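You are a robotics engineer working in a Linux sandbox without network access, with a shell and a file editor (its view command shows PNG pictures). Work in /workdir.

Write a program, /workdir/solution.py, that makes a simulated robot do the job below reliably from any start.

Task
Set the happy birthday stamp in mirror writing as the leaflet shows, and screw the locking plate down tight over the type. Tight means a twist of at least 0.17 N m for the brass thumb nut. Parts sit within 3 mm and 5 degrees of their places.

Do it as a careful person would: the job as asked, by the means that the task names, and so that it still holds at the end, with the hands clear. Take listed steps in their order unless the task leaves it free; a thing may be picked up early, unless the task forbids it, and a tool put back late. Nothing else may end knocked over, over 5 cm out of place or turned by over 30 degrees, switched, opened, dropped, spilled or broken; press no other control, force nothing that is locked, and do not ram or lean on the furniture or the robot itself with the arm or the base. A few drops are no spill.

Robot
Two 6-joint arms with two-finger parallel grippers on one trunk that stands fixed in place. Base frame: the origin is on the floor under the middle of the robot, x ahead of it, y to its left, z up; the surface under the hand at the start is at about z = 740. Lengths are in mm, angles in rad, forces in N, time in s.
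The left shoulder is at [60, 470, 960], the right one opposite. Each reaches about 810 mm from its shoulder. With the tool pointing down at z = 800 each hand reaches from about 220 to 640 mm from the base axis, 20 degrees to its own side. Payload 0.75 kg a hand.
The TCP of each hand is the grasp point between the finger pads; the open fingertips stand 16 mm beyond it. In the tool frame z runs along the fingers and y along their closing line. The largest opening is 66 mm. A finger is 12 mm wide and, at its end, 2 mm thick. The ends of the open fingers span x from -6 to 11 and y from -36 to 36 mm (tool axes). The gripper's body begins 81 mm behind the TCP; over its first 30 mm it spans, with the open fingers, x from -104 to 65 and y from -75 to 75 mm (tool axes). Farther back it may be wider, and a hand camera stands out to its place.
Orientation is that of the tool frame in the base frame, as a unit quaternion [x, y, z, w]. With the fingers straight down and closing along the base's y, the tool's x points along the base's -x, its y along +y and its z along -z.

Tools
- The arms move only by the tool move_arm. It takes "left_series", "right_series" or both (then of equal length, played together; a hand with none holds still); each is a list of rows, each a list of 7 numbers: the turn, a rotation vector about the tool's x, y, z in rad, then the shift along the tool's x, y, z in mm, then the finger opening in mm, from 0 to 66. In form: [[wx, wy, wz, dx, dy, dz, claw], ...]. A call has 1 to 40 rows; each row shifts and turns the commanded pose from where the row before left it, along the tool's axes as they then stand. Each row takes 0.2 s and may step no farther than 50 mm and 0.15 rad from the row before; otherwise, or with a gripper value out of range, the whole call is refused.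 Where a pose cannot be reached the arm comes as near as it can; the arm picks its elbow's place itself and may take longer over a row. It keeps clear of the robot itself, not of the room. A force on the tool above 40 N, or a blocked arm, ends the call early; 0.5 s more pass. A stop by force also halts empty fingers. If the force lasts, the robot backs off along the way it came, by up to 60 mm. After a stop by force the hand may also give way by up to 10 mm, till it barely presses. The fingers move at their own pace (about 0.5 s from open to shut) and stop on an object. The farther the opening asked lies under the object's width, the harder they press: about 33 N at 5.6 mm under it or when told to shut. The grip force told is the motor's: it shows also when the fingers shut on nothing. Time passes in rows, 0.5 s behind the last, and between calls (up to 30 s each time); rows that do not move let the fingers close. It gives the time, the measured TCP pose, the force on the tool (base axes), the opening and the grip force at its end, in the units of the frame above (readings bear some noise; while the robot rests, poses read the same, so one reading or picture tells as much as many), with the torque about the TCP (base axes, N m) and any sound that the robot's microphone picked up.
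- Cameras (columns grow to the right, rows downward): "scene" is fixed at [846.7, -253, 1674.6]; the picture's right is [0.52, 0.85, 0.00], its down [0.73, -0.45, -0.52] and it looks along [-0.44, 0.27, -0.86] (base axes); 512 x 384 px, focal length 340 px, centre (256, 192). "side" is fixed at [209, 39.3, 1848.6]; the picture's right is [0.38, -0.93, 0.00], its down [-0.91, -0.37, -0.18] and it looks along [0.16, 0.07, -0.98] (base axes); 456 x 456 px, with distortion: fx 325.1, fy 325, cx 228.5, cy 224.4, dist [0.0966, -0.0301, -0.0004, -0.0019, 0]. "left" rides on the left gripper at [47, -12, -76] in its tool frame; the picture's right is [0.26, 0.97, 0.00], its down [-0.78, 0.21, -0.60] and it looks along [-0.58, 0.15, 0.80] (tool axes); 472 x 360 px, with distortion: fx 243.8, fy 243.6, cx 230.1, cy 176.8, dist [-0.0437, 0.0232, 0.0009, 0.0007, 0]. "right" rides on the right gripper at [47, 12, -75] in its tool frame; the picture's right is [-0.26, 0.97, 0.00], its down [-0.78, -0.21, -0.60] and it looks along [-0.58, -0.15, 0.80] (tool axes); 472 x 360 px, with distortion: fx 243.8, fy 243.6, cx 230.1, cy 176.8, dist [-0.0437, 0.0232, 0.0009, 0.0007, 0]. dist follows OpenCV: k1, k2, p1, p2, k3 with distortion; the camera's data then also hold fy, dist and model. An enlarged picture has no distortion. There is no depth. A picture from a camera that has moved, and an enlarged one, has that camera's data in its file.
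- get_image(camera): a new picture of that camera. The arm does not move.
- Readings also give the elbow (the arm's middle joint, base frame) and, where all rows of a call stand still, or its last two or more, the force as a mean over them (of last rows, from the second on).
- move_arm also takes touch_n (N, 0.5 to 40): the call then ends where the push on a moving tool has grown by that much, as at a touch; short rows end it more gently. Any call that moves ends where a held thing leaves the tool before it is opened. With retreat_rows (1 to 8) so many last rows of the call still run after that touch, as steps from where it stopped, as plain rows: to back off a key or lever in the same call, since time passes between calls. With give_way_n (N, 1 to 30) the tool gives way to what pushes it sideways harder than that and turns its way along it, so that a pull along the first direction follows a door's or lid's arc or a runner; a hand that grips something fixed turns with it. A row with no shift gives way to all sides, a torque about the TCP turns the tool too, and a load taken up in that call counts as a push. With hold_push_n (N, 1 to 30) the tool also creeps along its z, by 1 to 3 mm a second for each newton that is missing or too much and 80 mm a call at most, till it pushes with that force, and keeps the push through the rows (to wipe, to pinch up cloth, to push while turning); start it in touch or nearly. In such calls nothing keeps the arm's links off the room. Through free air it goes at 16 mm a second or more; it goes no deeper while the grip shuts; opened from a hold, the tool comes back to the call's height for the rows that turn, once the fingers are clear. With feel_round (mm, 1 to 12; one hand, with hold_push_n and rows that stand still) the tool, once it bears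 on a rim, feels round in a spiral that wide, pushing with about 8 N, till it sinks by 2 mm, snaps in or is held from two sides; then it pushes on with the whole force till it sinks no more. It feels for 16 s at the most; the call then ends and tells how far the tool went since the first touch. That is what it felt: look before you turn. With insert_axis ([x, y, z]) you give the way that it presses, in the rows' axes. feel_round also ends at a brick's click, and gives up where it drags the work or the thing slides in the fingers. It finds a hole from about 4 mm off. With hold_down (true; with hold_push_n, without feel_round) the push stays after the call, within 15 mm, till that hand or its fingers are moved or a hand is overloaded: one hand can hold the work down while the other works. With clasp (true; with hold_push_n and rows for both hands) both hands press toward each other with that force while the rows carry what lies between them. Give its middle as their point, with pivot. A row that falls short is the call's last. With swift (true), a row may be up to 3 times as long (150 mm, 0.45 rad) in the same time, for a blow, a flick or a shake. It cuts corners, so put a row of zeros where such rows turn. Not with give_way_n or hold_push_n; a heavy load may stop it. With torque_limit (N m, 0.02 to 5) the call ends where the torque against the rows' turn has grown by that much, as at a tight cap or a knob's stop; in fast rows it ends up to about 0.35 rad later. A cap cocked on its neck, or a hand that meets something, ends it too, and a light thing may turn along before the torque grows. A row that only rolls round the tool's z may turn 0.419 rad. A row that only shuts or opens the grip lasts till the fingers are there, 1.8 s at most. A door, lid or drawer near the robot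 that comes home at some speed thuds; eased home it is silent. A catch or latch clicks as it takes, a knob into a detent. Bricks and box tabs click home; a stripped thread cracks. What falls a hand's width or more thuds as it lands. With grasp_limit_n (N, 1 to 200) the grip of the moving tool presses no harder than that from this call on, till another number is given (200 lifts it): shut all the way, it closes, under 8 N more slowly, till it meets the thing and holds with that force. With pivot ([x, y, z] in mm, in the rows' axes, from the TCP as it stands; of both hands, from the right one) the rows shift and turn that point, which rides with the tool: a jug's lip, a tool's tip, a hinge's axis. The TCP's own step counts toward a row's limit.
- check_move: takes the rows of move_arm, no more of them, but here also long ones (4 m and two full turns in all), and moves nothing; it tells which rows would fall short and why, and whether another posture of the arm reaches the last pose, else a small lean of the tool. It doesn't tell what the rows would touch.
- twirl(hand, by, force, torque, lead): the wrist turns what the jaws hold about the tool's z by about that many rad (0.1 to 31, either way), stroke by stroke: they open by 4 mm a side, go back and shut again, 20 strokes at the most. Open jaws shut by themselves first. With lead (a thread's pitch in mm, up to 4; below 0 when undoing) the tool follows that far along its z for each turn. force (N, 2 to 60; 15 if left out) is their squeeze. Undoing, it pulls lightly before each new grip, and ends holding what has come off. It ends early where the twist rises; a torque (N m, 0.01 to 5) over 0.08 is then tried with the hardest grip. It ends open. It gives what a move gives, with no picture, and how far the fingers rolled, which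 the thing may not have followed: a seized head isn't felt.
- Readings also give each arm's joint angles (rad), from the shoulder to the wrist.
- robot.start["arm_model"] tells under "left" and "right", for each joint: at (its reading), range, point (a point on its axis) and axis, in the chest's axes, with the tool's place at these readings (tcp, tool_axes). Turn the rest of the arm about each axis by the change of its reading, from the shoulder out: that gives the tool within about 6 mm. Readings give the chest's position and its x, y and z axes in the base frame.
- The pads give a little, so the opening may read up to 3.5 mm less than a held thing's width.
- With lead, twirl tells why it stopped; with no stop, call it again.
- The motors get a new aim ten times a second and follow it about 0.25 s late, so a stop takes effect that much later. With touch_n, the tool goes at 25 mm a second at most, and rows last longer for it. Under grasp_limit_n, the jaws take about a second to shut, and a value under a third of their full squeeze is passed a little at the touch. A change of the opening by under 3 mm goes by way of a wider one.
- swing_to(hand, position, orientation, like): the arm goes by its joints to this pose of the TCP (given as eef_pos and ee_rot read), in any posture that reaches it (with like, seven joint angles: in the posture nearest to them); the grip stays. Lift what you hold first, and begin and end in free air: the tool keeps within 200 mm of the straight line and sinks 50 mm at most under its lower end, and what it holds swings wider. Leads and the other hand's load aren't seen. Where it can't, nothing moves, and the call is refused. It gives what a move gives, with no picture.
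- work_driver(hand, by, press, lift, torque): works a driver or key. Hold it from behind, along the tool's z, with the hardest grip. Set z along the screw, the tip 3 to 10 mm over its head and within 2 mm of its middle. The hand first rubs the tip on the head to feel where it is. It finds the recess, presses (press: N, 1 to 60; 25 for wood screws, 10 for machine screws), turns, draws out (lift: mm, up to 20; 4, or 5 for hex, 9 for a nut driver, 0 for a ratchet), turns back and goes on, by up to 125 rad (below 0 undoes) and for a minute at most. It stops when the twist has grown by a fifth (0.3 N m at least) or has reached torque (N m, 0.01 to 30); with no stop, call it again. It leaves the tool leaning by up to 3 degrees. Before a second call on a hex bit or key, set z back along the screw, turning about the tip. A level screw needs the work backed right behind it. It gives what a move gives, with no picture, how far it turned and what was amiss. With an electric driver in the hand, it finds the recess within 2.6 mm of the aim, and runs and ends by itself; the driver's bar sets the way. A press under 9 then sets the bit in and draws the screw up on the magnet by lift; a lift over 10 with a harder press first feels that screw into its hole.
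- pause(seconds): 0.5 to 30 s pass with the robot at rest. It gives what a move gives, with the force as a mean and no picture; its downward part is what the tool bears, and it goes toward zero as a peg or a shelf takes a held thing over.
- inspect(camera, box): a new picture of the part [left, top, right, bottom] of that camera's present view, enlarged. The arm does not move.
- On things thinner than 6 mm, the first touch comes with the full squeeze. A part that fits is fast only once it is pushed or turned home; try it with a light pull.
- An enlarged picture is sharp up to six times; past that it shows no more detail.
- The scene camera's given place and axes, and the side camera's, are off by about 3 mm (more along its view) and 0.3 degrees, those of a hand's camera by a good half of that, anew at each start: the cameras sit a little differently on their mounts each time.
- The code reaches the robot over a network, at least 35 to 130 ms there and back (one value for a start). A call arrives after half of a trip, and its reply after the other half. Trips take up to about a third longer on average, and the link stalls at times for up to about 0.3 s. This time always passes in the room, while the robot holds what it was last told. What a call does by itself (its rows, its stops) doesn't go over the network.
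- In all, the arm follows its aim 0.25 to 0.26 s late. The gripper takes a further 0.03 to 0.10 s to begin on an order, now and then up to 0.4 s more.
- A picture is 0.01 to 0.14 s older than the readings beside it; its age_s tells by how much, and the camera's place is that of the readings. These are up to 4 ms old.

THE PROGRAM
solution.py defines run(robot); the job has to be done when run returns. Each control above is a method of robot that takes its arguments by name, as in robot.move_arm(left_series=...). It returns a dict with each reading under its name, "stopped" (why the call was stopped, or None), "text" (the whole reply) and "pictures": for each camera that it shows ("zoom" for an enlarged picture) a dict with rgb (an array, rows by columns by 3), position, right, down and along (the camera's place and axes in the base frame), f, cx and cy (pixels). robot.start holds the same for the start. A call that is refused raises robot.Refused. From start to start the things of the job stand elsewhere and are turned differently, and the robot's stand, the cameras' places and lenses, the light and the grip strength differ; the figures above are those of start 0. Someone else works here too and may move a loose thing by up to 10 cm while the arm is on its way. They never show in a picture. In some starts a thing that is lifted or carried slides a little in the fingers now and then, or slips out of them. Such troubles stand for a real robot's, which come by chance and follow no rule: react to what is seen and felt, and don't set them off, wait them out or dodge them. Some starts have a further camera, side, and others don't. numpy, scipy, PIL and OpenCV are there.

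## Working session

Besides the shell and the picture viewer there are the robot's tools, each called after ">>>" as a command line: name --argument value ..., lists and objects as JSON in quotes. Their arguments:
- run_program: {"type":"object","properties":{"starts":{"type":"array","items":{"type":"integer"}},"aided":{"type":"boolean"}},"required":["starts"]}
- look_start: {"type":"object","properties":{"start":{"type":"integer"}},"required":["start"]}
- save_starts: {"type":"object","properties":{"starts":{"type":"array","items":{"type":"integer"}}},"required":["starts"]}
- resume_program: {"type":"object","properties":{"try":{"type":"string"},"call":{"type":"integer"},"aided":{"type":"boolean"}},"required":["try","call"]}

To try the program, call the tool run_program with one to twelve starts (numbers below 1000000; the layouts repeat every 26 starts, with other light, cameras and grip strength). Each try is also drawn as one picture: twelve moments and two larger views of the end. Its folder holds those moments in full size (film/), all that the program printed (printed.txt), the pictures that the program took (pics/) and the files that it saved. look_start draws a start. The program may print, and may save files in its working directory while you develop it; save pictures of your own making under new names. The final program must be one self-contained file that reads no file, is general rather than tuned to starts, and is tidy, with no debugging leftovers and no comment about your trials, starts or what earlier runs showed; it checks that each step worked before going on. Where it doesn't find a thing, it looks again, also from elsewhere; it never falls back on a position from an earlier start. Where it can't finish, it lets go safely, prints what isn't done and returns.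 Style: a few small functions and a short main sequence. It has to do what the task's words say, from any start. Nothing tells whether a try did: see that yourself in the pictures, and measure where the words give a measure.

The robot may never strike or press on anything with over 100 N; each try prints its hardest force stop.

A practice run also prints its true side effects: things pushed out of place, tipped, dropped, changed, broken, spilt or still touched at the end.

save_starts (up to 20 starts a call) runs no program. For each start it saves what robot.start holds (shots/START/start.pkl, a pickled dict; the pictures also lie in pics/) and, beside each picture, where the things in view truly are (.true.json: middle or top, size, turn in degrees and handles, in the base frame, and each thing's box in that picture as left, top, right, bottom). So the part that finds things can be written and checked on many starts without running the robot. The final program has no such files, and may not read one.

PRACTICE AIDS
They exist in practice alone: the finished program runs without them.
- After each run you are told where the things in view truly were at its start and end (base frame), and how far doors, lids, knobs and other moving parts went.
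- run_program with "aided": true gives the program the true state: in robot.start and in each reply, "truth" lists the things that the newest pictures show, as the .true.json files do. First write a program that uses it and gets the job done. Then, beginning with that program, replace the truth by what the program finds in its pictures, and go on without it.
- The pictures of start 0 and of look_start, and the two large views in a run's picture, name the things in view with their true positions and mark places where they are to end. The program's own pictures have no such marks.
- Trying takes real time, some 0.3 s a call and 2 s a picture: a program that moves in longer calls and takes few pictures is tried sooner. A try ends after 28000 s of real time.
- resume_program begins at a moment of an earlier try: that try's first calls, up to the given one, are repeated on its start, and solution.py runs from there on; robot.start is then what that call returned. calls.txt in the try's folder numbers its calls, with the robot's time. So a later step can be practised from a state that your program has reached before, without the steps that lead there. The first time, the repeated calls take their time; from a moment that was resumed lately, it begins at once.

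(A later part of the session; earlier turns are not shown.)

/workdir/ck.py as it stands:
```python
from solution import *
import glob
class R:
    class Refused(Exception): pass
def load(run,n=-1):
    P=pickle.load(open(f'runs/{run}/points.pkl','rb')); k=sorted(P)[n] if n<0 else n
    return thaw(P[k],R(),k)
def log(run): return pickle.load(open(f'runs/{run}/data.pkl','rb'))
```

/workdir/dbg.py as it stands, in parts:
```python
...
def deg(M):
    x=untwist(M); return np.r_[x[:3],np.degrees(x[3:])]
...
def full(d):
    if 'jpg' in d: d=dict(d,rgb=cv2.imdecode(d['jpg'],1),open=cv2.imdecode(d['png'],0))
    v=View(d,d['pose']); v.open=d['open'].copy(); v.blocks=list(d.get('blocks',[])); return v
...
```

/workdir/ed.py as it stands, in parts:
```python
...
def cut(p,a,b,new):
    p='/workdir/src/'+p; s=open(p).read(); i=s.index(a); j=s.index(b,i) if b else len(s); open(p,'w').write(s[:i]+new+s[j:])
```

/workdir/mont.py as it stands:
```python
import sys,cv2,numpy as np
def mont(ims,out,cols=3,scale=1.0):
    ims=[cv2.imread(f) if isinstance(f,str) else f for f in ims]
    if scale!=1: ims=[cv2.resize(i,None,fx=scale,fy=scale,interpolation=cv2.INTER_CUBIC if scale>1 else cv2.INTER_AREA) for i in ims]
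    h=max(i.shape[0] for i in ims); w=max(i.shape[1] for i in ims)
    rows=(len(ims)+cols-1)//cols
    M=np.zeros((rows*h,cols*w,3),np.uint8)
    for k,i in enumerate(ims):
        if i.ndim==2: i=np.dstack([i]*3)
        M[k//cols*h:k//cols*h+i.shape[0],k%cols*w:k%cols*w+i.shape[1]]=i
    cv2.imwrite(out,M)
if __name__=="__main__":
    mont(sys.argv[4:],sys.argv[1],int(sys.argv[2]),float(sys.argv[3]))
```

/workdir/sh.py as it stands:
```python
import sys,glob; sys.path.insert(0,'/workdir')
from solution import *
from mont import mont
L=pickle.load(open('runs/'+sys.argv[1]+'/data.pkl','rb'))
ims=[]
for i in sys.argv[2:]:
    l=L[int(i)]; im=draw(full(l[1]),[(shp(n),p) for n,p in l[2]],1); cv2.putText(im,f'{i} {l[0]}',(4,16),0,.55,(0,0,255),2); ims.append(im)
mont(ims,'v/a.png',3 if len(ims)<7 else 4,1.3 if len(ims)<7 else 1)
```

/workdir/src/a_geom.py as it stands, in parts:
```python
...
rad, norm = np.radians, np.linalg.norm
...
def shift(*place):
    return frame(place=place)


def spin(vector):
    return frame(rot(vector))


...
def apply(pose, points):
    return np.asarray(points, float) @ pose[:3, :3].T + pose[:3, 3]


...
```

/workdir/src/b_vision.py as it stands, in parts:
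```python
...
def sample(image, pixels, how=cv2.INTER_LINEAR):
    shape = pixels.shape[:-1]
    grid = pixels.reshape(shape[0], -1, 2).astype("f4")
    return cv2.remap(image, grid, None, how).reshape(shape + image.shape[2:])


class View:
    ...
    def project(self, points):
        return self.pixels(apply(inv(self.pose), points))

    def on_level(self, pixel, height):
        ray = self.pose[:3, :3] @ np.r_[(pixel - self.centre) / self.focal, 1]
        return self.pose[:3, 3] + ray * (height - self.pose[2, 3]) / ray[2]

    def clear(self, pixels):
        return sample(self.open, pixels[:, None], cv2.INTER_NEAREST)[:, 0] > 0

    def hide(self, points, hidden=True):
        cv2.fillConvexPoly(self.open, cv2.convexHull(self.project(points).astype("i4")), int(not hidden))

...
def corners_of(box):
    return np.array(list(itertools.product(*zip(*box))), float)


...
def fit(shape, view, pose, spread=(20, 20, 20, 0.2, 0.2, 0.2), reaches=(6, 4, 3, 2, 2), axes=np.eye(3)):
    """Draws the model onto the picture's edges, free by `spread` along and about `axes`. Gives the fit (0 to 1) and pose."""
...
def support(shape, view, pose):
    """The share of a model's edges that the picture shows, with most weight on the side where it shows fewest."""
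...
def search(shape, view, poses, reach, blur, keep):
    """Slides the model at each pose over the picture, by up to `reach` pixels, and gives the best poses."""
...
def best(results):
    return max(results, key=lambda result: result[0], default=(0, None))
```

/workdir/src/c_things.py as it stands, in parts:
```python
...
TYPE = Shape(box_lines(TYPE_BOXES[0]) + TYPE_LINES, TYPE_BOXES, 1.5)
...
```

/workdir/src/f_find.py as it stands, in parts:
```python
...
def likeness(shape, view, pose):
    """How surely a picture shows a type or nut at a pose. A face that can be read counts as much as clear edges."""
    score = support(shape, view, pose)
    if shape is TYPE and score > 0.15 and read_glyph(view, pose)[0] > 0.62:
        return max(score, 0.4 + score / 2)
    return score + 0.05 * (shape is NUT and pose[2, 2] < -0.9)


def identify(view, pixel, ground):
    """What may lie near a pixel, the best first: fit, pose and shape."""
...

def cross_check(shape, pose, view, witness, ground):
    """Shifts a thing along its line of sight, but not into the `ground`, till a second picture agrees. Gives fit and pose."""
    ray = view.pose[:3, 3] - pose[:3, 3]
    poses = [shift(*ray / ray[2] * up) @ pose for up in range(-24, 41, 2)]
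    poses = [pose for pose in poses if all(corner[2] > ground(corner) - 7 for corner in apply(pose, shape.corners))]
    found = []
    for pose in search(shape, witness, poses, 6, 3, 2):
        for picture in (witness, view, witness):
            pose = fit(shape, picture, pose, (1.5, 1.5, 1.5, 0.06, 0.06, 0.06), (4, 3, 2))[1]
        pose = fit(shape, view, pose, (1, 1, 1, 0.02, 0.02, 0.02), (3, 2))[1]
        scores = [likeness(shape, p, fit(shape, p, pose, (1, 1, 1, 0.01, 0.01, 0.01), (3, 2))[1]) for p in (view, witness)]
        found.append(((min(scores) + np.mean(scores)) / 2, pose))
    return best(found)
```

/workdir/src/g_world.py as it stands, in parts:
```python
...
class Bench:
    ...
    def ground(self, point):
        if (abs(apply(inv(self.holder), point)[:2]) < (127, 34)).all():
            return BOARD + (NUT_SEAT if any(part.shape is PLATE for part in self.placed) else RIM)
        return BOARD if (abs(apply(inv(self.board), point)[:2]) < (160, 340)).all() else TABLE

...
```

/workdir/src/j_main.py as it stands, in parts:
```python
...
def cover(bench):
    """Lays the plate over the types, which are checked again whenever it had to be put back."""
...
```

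View /workdir/v/a.png

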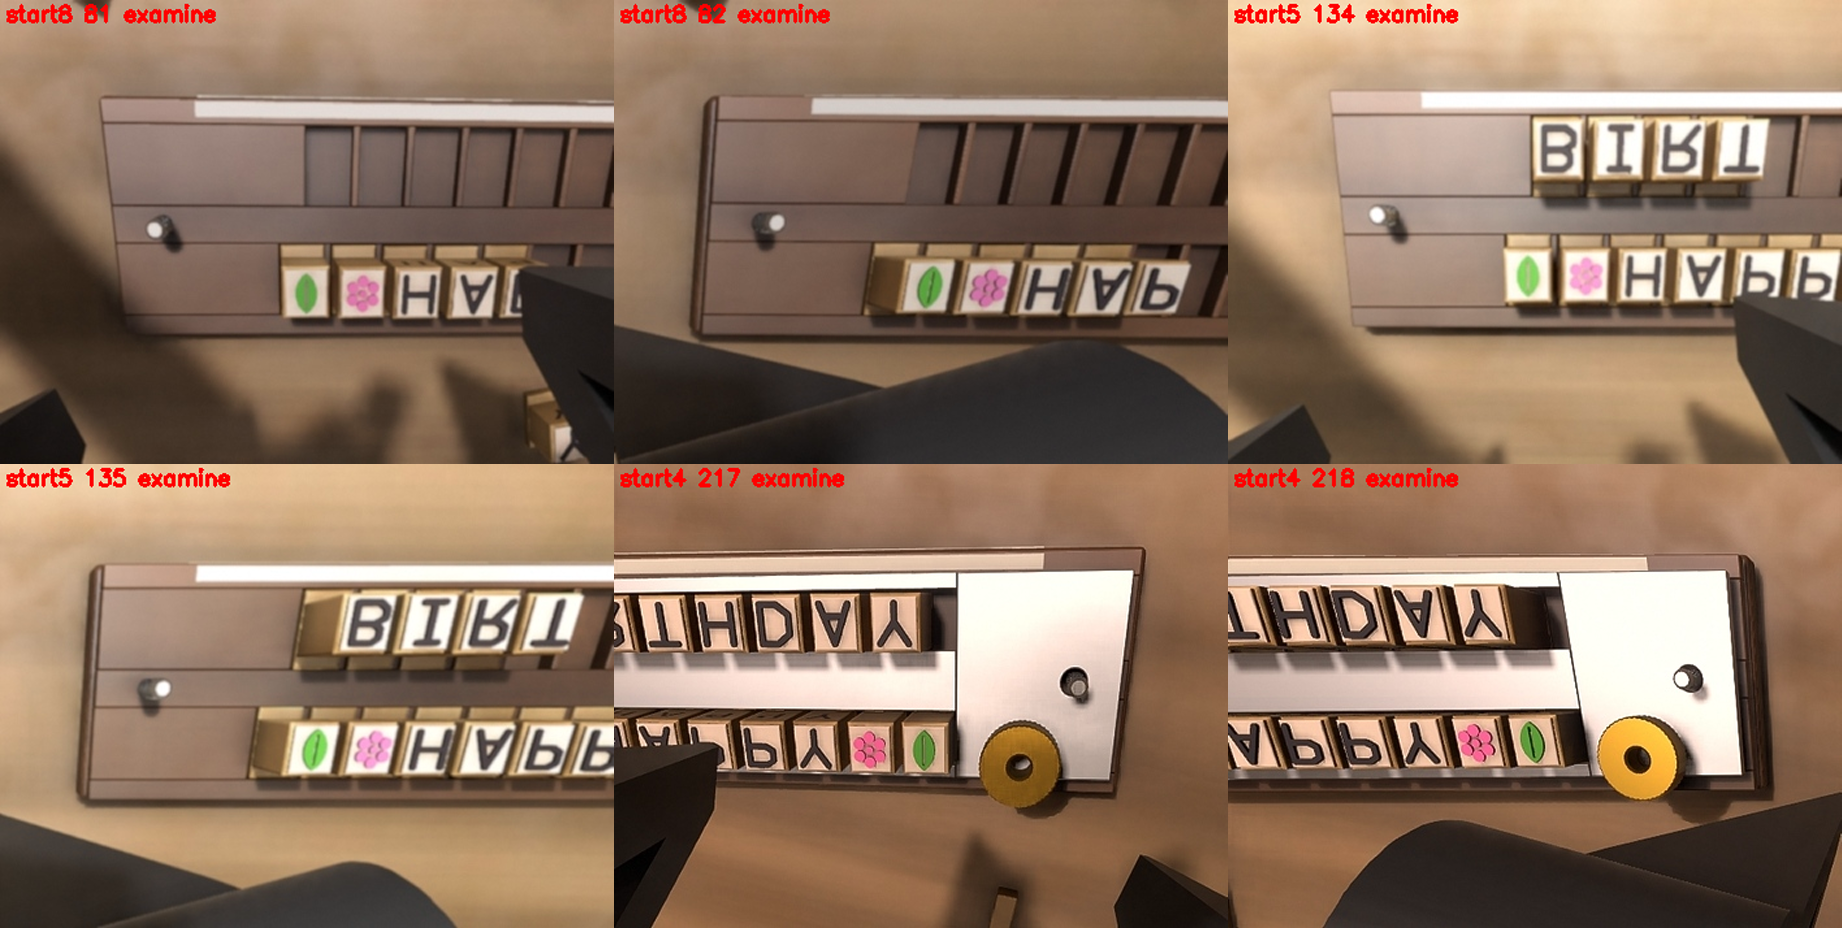

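```bash
cd /workdir && cat > an52.py <<'E'
from ck import *
import sys
def tint(v,pts):
    u=v.project(pts); k=v.clear(u)
    if k.sum()<5: return None
    c=np.log(sample(cv2.blur(v.rgb,(3,3)),u[k][:,None])[:,0]+6.)
    return np.median(np.c_[c[:,1]-c[:,2],c[:,0]-c[:,1],c[:,1]],0)
side=np.array([(x,y,z) for x in (-4,0,4) for y in (-4,0,4) for z in range(6,28,3)],float)
top=np.array([(x,y,17) for x in range(-120,121,8) for y in (-2,2)]+[(x,y,17) for x in (-120,-105,-90,90,105,120) for y in (-17,17)],float)
for run in sorted(glob.glob('runs/03[25]_start*')):
    L=log(run[5:]); H=[];T=[];U=[]
    for l in L:
        if l[0]=='examine' or l[0]=='observe': continue
        it=l[2]
        if l[0]=='set' and it[0][0]=='TYPE':
            v=full(l[1]); 
            if not v.blocks: continue
            hp,boxes=v.blocks[0]
            for b in boxes[3:]: v.hide(apply(hp,corners_of(b)))
            v2=full(l[1]); t=tint(v2,apply(it[0][1],side))
            v.cover(TYPE,it[0][1],2)
            h=tint(v,apply(hp,top))
            if h is not None and t is not None: H.append(h); U.append(t-h)
        if l[0]=='hover' and it[0][0]=='TYPE' and abs(it[0][1][2,2])<0.8 and l[3]>0.45:
            t=tint(full(l[1]),apply(it[0][1],side)); T.append(t)
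    if H: print(run[5:],'holder',np.median(H,0),'sd',np.std(H,0),'type-holder',np.median(U,0),'min',np.min(U,0)[0].round(2),'lying',np.array([t[0] for t in T if t is not None]))
E
python an52.py
```

```text
032_start10 holder [0.18 0.22 4.36] sd [0.05 0.04 0.17] type-holder [ 0.32  0.08 -0.26] min -0.02 lying [0.29 0.37 0.38]
032_start13 holder [0.22 0.23 4.32] sd [0.05 0.04 0.26] type-holder [ 0.33  0.09 -0.39] min 0.02 lying []
032_start14 holder [0.22 0.3  4.45] sd [0.04 0.03 0.24] type-holder [ 0.31  0.05 -0.3 ] min -0.04 lying [0.28]
032_start17 holder [0.08 0.13 4.48] sd [0.05 0.04 0.23] type-holder [ 0.12  0.03 -0.31] min -0.04 lying [0.27 0.28 0.13 0.14 0.18]
032_start2 holder [0.18 0.2  4.34] sd [0.05 0.05 0.13] type-holder [ 0.14  0.03 -0.4 ] min 0.06 lying [0.34]
032_start3 holder [0.13 0.18 4.38] sd [0.03 0.02 0.2 ] type-holder [ 0.29  0.05 -0.36] min -0.05 lying [0.28 0.33 0.22 0.13]
032_start4 holder [0.18 0.29 4.51] sd [0.02 0.02 0.11] type-holder [ 0.31  0.06 -0.51] min -0.02 lying [0.34 0.33 0.26 0.09 0.15 0.2  0.27 0.25 0.31 0.23 0.27]
032_start6 holder [0.14 0.12 4.38] sd [0.07 0.08 0.21] type-holder [ 0.12  0.02 -0.36] min -0.08 lying [0.39 0.34 0.29 0.1  0.26 0.27 0.3  0.1 ]
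032_start7 holder [0.13 0.21 4.49] sd [0.05 0.05 0.23] type-holder [ 0.09  0.03 -0.32] min -0.04 lying [0.22 0.17 0.34 0.33 0.33 0.32]
032_start8 holder [0.1  0.2  4.19] sd [0.06 0.06 0.44] type-holder [ 0.3   0.07 -0.42] min -0.04 lying [0.31 0.26 0.17 0.29 0.23 0.17 0.23 0.17 0.22 0.16 0.24 0.2  0.22 0.17 0.25]
035_start11 holder [0.2  0.19 4.45] sd [0.05 0.05 0.16] type-holder [ 0.29  0.07 -0.39] min 0.0 lying [0.52 0.35 0.37]
035_start13 holder [0.21 0.23 4.29] sd [0.05 0.03 0.15] type-holder [ 0.31  0.06 -0.25] min -0.05 lying []
035_start14 holder [0.21 0.28 4.48] sd [0.04 0.04 0.25] type-holder [ 0.31  0.05 -0.32] min -0.06 lying [0.28]
035_start16 holder [0.22 0.23 4.32] sd [0.03 0.03 0.06] type-holder [ 0.06  0.01 -0.18] min -0.0 lying [0.37 0.5  0.39 0.42 0.55 0.3  0.3  0.29]
035_start2 holder [0.19 0.2  4.32] sd [0.05 0.04 0.13] type-holder [ 0.13  0.04 -0.29] min -0.1 lying []
035_start4 holder [0.17 0.28 4.36] sd [0.02 0.02 0.17] type-holder [ 0.19  0.02 -0.31] min -0.05 lying [0.15]
035_start5 holder [0.13 0.17 4.36] sd [0.04 0.04 0.22] type-holder [ 0.12  0.03 -0.28] min -0.03 lying [0.33 0.41 0.38 0.38 0.25 0.21]
035_start7 holder [0.13 0.2  4.46] sd [0.04 0.04 0.22] type-holder [ 0.1   0.04 -0.35] min 0.01 lying [0.22 0.19 0.35 0.32 0.33 0.33]
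035_start8 holder [0.08 0.18 4.29] sd [0.04 0.04 0.3 ] type-holder [ 0.27  0.07 -0.27] min -0.06 lying [0.17 0.24 0.27 0.31 0.23 0.23 0.31 0.33 0.27 0.26]
035_start9 holder [0.19 0.26 4.49] sd [0.06 0.04 0.17] type-holder [ 0.14  0.04 -0.26] min -0.01 lying [0.29 0.41 0.27 0.27]
```

```bash
cd /workdir && python sh.py 035_start8 73 101 106 107 114 126
```

```text
(no output)
```

View /workdir/v/a.png

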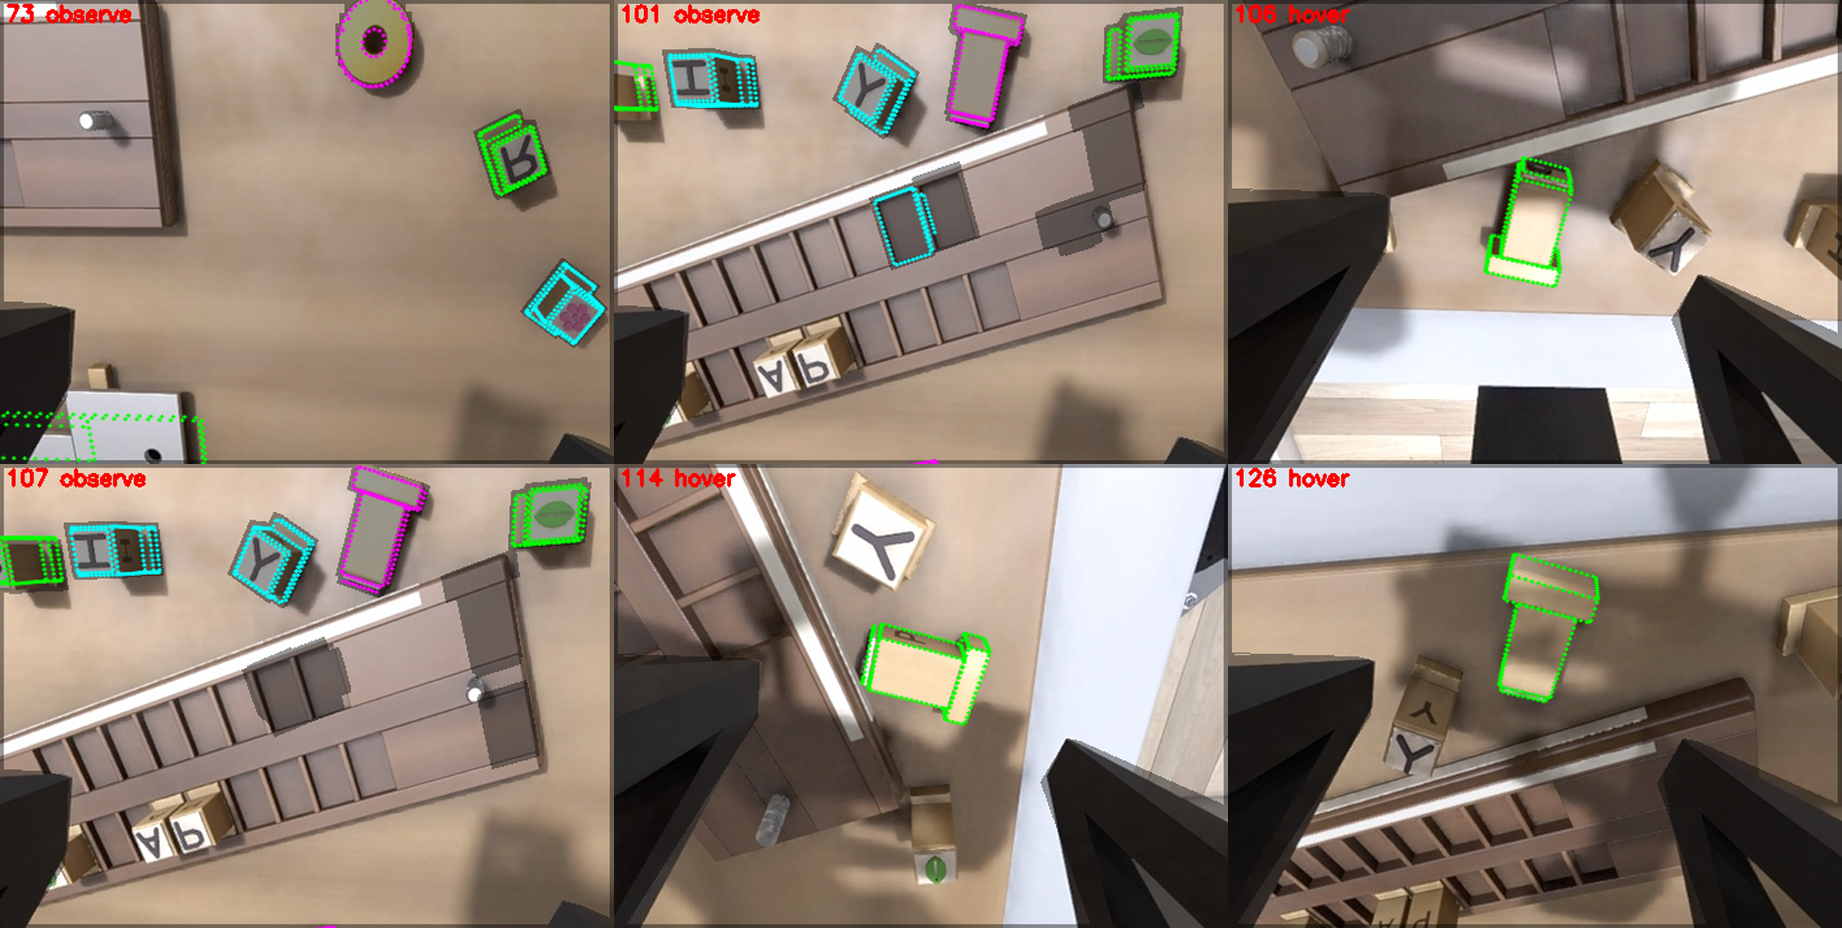

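```bash
cd /workdir && cat > an51.py <<'E'
from ck import *
b=load('035_start5',93); L=log('035_start5')
v,w=full(L[36][1]),full(L[37][1])
pt=np.array([503,333,768.]); pix=v.project(pt); point=v.on_level(pix,759)
s,p,h=identify(v,pix,b.ground(point))[0]
mid=apply(p,h.middle); ax=np.cross(Z,p[:3,2]); ax/=norm(ax)
print(deg(p))
for d in range(-12,28,4):
    q=shift(*mid)@spin(ax*rad(d))@shift(*-mid)@p; out=[]
    for u in (v,w):
        r=best((likeness(h,u,f),f) for f in [fit(h,u,c,(3,3,3,.03,.03,.03))[1] for c in [q]+search(h,u,[q],16,3,1)])
        out+=[round(r[0],2),round(support(h,u,r[1]),2),apply(r[1],h.middle).round(1),np.degrees(np.arccos(r[1][2,2])).round()]
    print(d,*out)
E
python an51.py; grep -c "doubt" runs/03[0125]_start*/log.txt | grep -v ":0"; for r in runs/03[025]_start*; do grep -A1 -H "doubt" $r/log.txt | grep witness | awk -F: '{print}' | sed -E 's/ +/ /g; s/.log.txt//; s/runs.//' | awk '$2 ~ /^t[12][0-9][0-9]$/' | cut -c1-140; done
```

```text
[501.25 344.74 741.55  38.61  38.36 -84.15]
-12 0.44 0.44 [501.2 333.5 752.4] 39.0 0.53 0.53 [498.9 332.7 754.3] 38.0
-8 0.65 0.5 [501.2 333.1 752.9] 43.0 0.61 0.61 [498.9 332.7 754.2] 41.0
-4 0.7 0.6 [501.2 332.9 753.1] 46.0 0.62 0.62 [499.  332.9 754.8] 46.0
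0 0.71 0.62 [501.2 332.8 751.7] 49.0 0.63 0.63 [498.9 332.6 753.7] 48.0
4 0.51 0.51 [501.2 332.7 750.9] 52.0 0.64 0.64 [498.9 332.7 754.8] 52.0
8 0.53 0.53 [501.2 332.5 751.6] 57.0 0.58 0.58 [498.9 333.  753.2] 57.0
12 0.54 0.54 [501.2 333.5 751.9] 62.0 0.66 0.66 [498.9 333.9 753.9] 61.0
16 0.54 0.54 [501.2 333.6 751.5] 63.0 0.61 0.61 [498.9 332.9 752.2] 65.0
20 0.48 0.48 [501.2 333.6 752.6] 70.0 0.63 0.63 [498.9 333.4 752.5] 69.0
24 0.45 0.45 [501.2 333.2 750.8] 74.0 0.64 0.64 [498.9 333.7 752.8] 71.0
runs/032_start10/log.txt:1
runs/032_start13/log.txt:2
runs/032_start14/log.txt:5
runs/032_start17/log.txt:1
runs/032_start2/log.txt:6
runs/032_start4/log.txt:4
runs/032_start6/log.txt:1
runs/032_start7/log.txt:1
runs/032_start8/log.txt:2
runs/035_start11/log.txt:3
runs/035_start13/log.txt:4
runs/035_start2/log.txt:3
runs/035_start5/log.txt:1
runs/035_start8/log.txt:11
032_start10-[36 t216 c89] witness 0.60 N47 0.61 N47 0.33 N12 0.29 N8 0.22 T179 0.20 T179 [ 483. -366. 759.]
032_start13-[36 t230 c88] witness [ 288. -163. 759.]
032_start13-[38 t234 c92] witness 0.12 T177 [ 288. -304. 759.]
032_start14-[36 t221 c89] witness [ 285. -427. 759.]
032_start17-[36 t233 c88] witness 0.23 N119 0.21 T155 0.15 N91 [696. 345. 759.]
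032_start2-[36 t229 c87] witness [701. 186. 759.]
032_start2-[38 t236 c91] witness [280. 504. 759.]
032_start2-[40 t243 c95] witness [611. 80. 759.]
032_start2-[42 t253 c100] witness 0.23 N89 0.26 N91 [ 280. -134. 759.]
032_start2-[44 t258 c104] witness 0.19 T93 [ 286. -234. 759.]
032_start2-[46 t262 c108] witness 0.11 T178 0.17 T177 0.11 T90 0.11 T89 0.12 T1 [ 283. -351. 759.]
032_start6-[36 t224 c87] witness 0.75 N2 0.51 N178 [540. 117. 759.]
032_start7-[36 t231 c89] witness 0.18 N87 0.15 N174 0.09 T6 0.19 N87 0.15 N93 [ 724. -204. 759.]
032_start8-[36 t223 c87] witness 0.13 T131 [691. 165. 759.]
032_start8-[38 t234 c92] witness 0.05 T157 [565. -87. 759.]
035_start11-[36 t262 c94] witness [ 282. -138. 759.]
035_start11-[38 t267 c98] witness [ 283. -271. 759.]
035_start11-[40 t272 c102] witness 0.13 T176 [ 284. -373. 759.]
035_start13-[36 t242 c90] witness [ 288. -169. 759.]
035_start13-[38 t247 c94] witness [ 288. -251. 759.]
035_start13-[40 t252 c98] witness 0.17 T89 0.12 T173 [ 288. -293. 759.]
035_start13-[42 t257 c102] witness 0.11 T178 0.12 T177 0.19 T89 [ 285. -403. 759.]
035_start2-[38 t254 c96] witness [ 282. -229. 759.]
035_start2-[40 t259 c100] witness 0.09 T177 0.08 T179 0.09 T1 0.14 T89 0.12 T100 [ 280. -351. 759.]
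035_start5-[36 t256 c93] witness 0.20 T157 0.20 T98 0.26 T178 0.23 T90 0.20 T53 0.19 T3 [503. 333. 759.]
035_start8-[36 t240 c89] witness [685. 144. 759.]
```

```bash
cd /workdir && cp -r src src_bak035 && cat ed.py && cat > e8.py <<'E'
from ed import *
cut('src/f_find.py','def cross_check(','    return best(found)\n','''def cross_check(shape, pose, view, witness, ground):
    """Shifts a thing along its line of sight, but not into the `ground`, till a second picture agrees. Gives fit and pose.

    The thing is turned alike in both pictures, but as the cameras' places are not exact, each may show it a little aside.
    """
    ray = view.pose[:3, 3] - apply(pose, shape.middle)
    poses = [shift(*ray / ray[2] * up) @ pose for up in range(-24, 41, 2)]
    poses = [pose for pose in poses if all(corner[2] > ground(corner) - 7 for corner in apply(pose, shape.corners))]
    found = []
    for other in search(shape, witness, poses, 8, 3, 2):
        pair = [None, fit(shape, witness, other, (2, 2, 2, 0.05, 0.05, 0.05), (4, 3, 2))[1]]
        for i, picture, firm in ((0, view, 0.02), (1, witness, 0.01)):
            start = (search(shape, picture, [pair[1 - i]], 8, 3, 1) or [other])[0]
            pair[i] = fit(shape, picture, start, (1.5, 1.5, 1.5, firm, firm, firm), (3, 2))[1]
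        scores = [likeness(shape, *seen) for seen in zip((view, witness), pair)]
        middles = [apply(pose, shape.middle) for pose in pair]
        rays = np.c_[view.pose[:3, 3] - middles[0], middles[1] - witness.pose[:3, 3]]
        way = np.linalg.lstsq(rays, middles[1] - middles[0], rcond=None)[0][0]
        found.append(((min(scores) + np.mean(scores)) / 2, shift(*rays[:, 0] * way) @ pair[0]))
''')
E
cat src/f_find.py | tail -5
```

```text
def sub(p,a,b,n=1):
    p='/workdir/src/'+p; s=open(p).read(); assert a in s,(p,a); open(p,'w').write(s.replace(a,b) if n==0 else s.replace(a,b,n))
def cut(p,a,b,new):
    p='/workdir/src/'+p; s=open(p).read(); i=s.index(a); j=s.index(b,i) if b else len(s); open(p,'w').write(s[:i]+new+s[j:])
            pose = fit(shape, picture, pose, (1.5, 1.5, 1.5, 0.06, 0.06, 0.06), (4, 3, 2))[1]
        pose = fit(shape, view, pose, (1, 1, 1, 0.02, 0.02, 0.02), (3, 2))[1]
        scores = [likeness(shape, p, fit(shape, p, pose, (1, 1, 1, 0.01, 0.01, 0.01), (3, 2))[1]) for p in (view, witness)]
        found.append(((min(scores) + np.mean(scores)) / 2, pose))
    return best(found)
```

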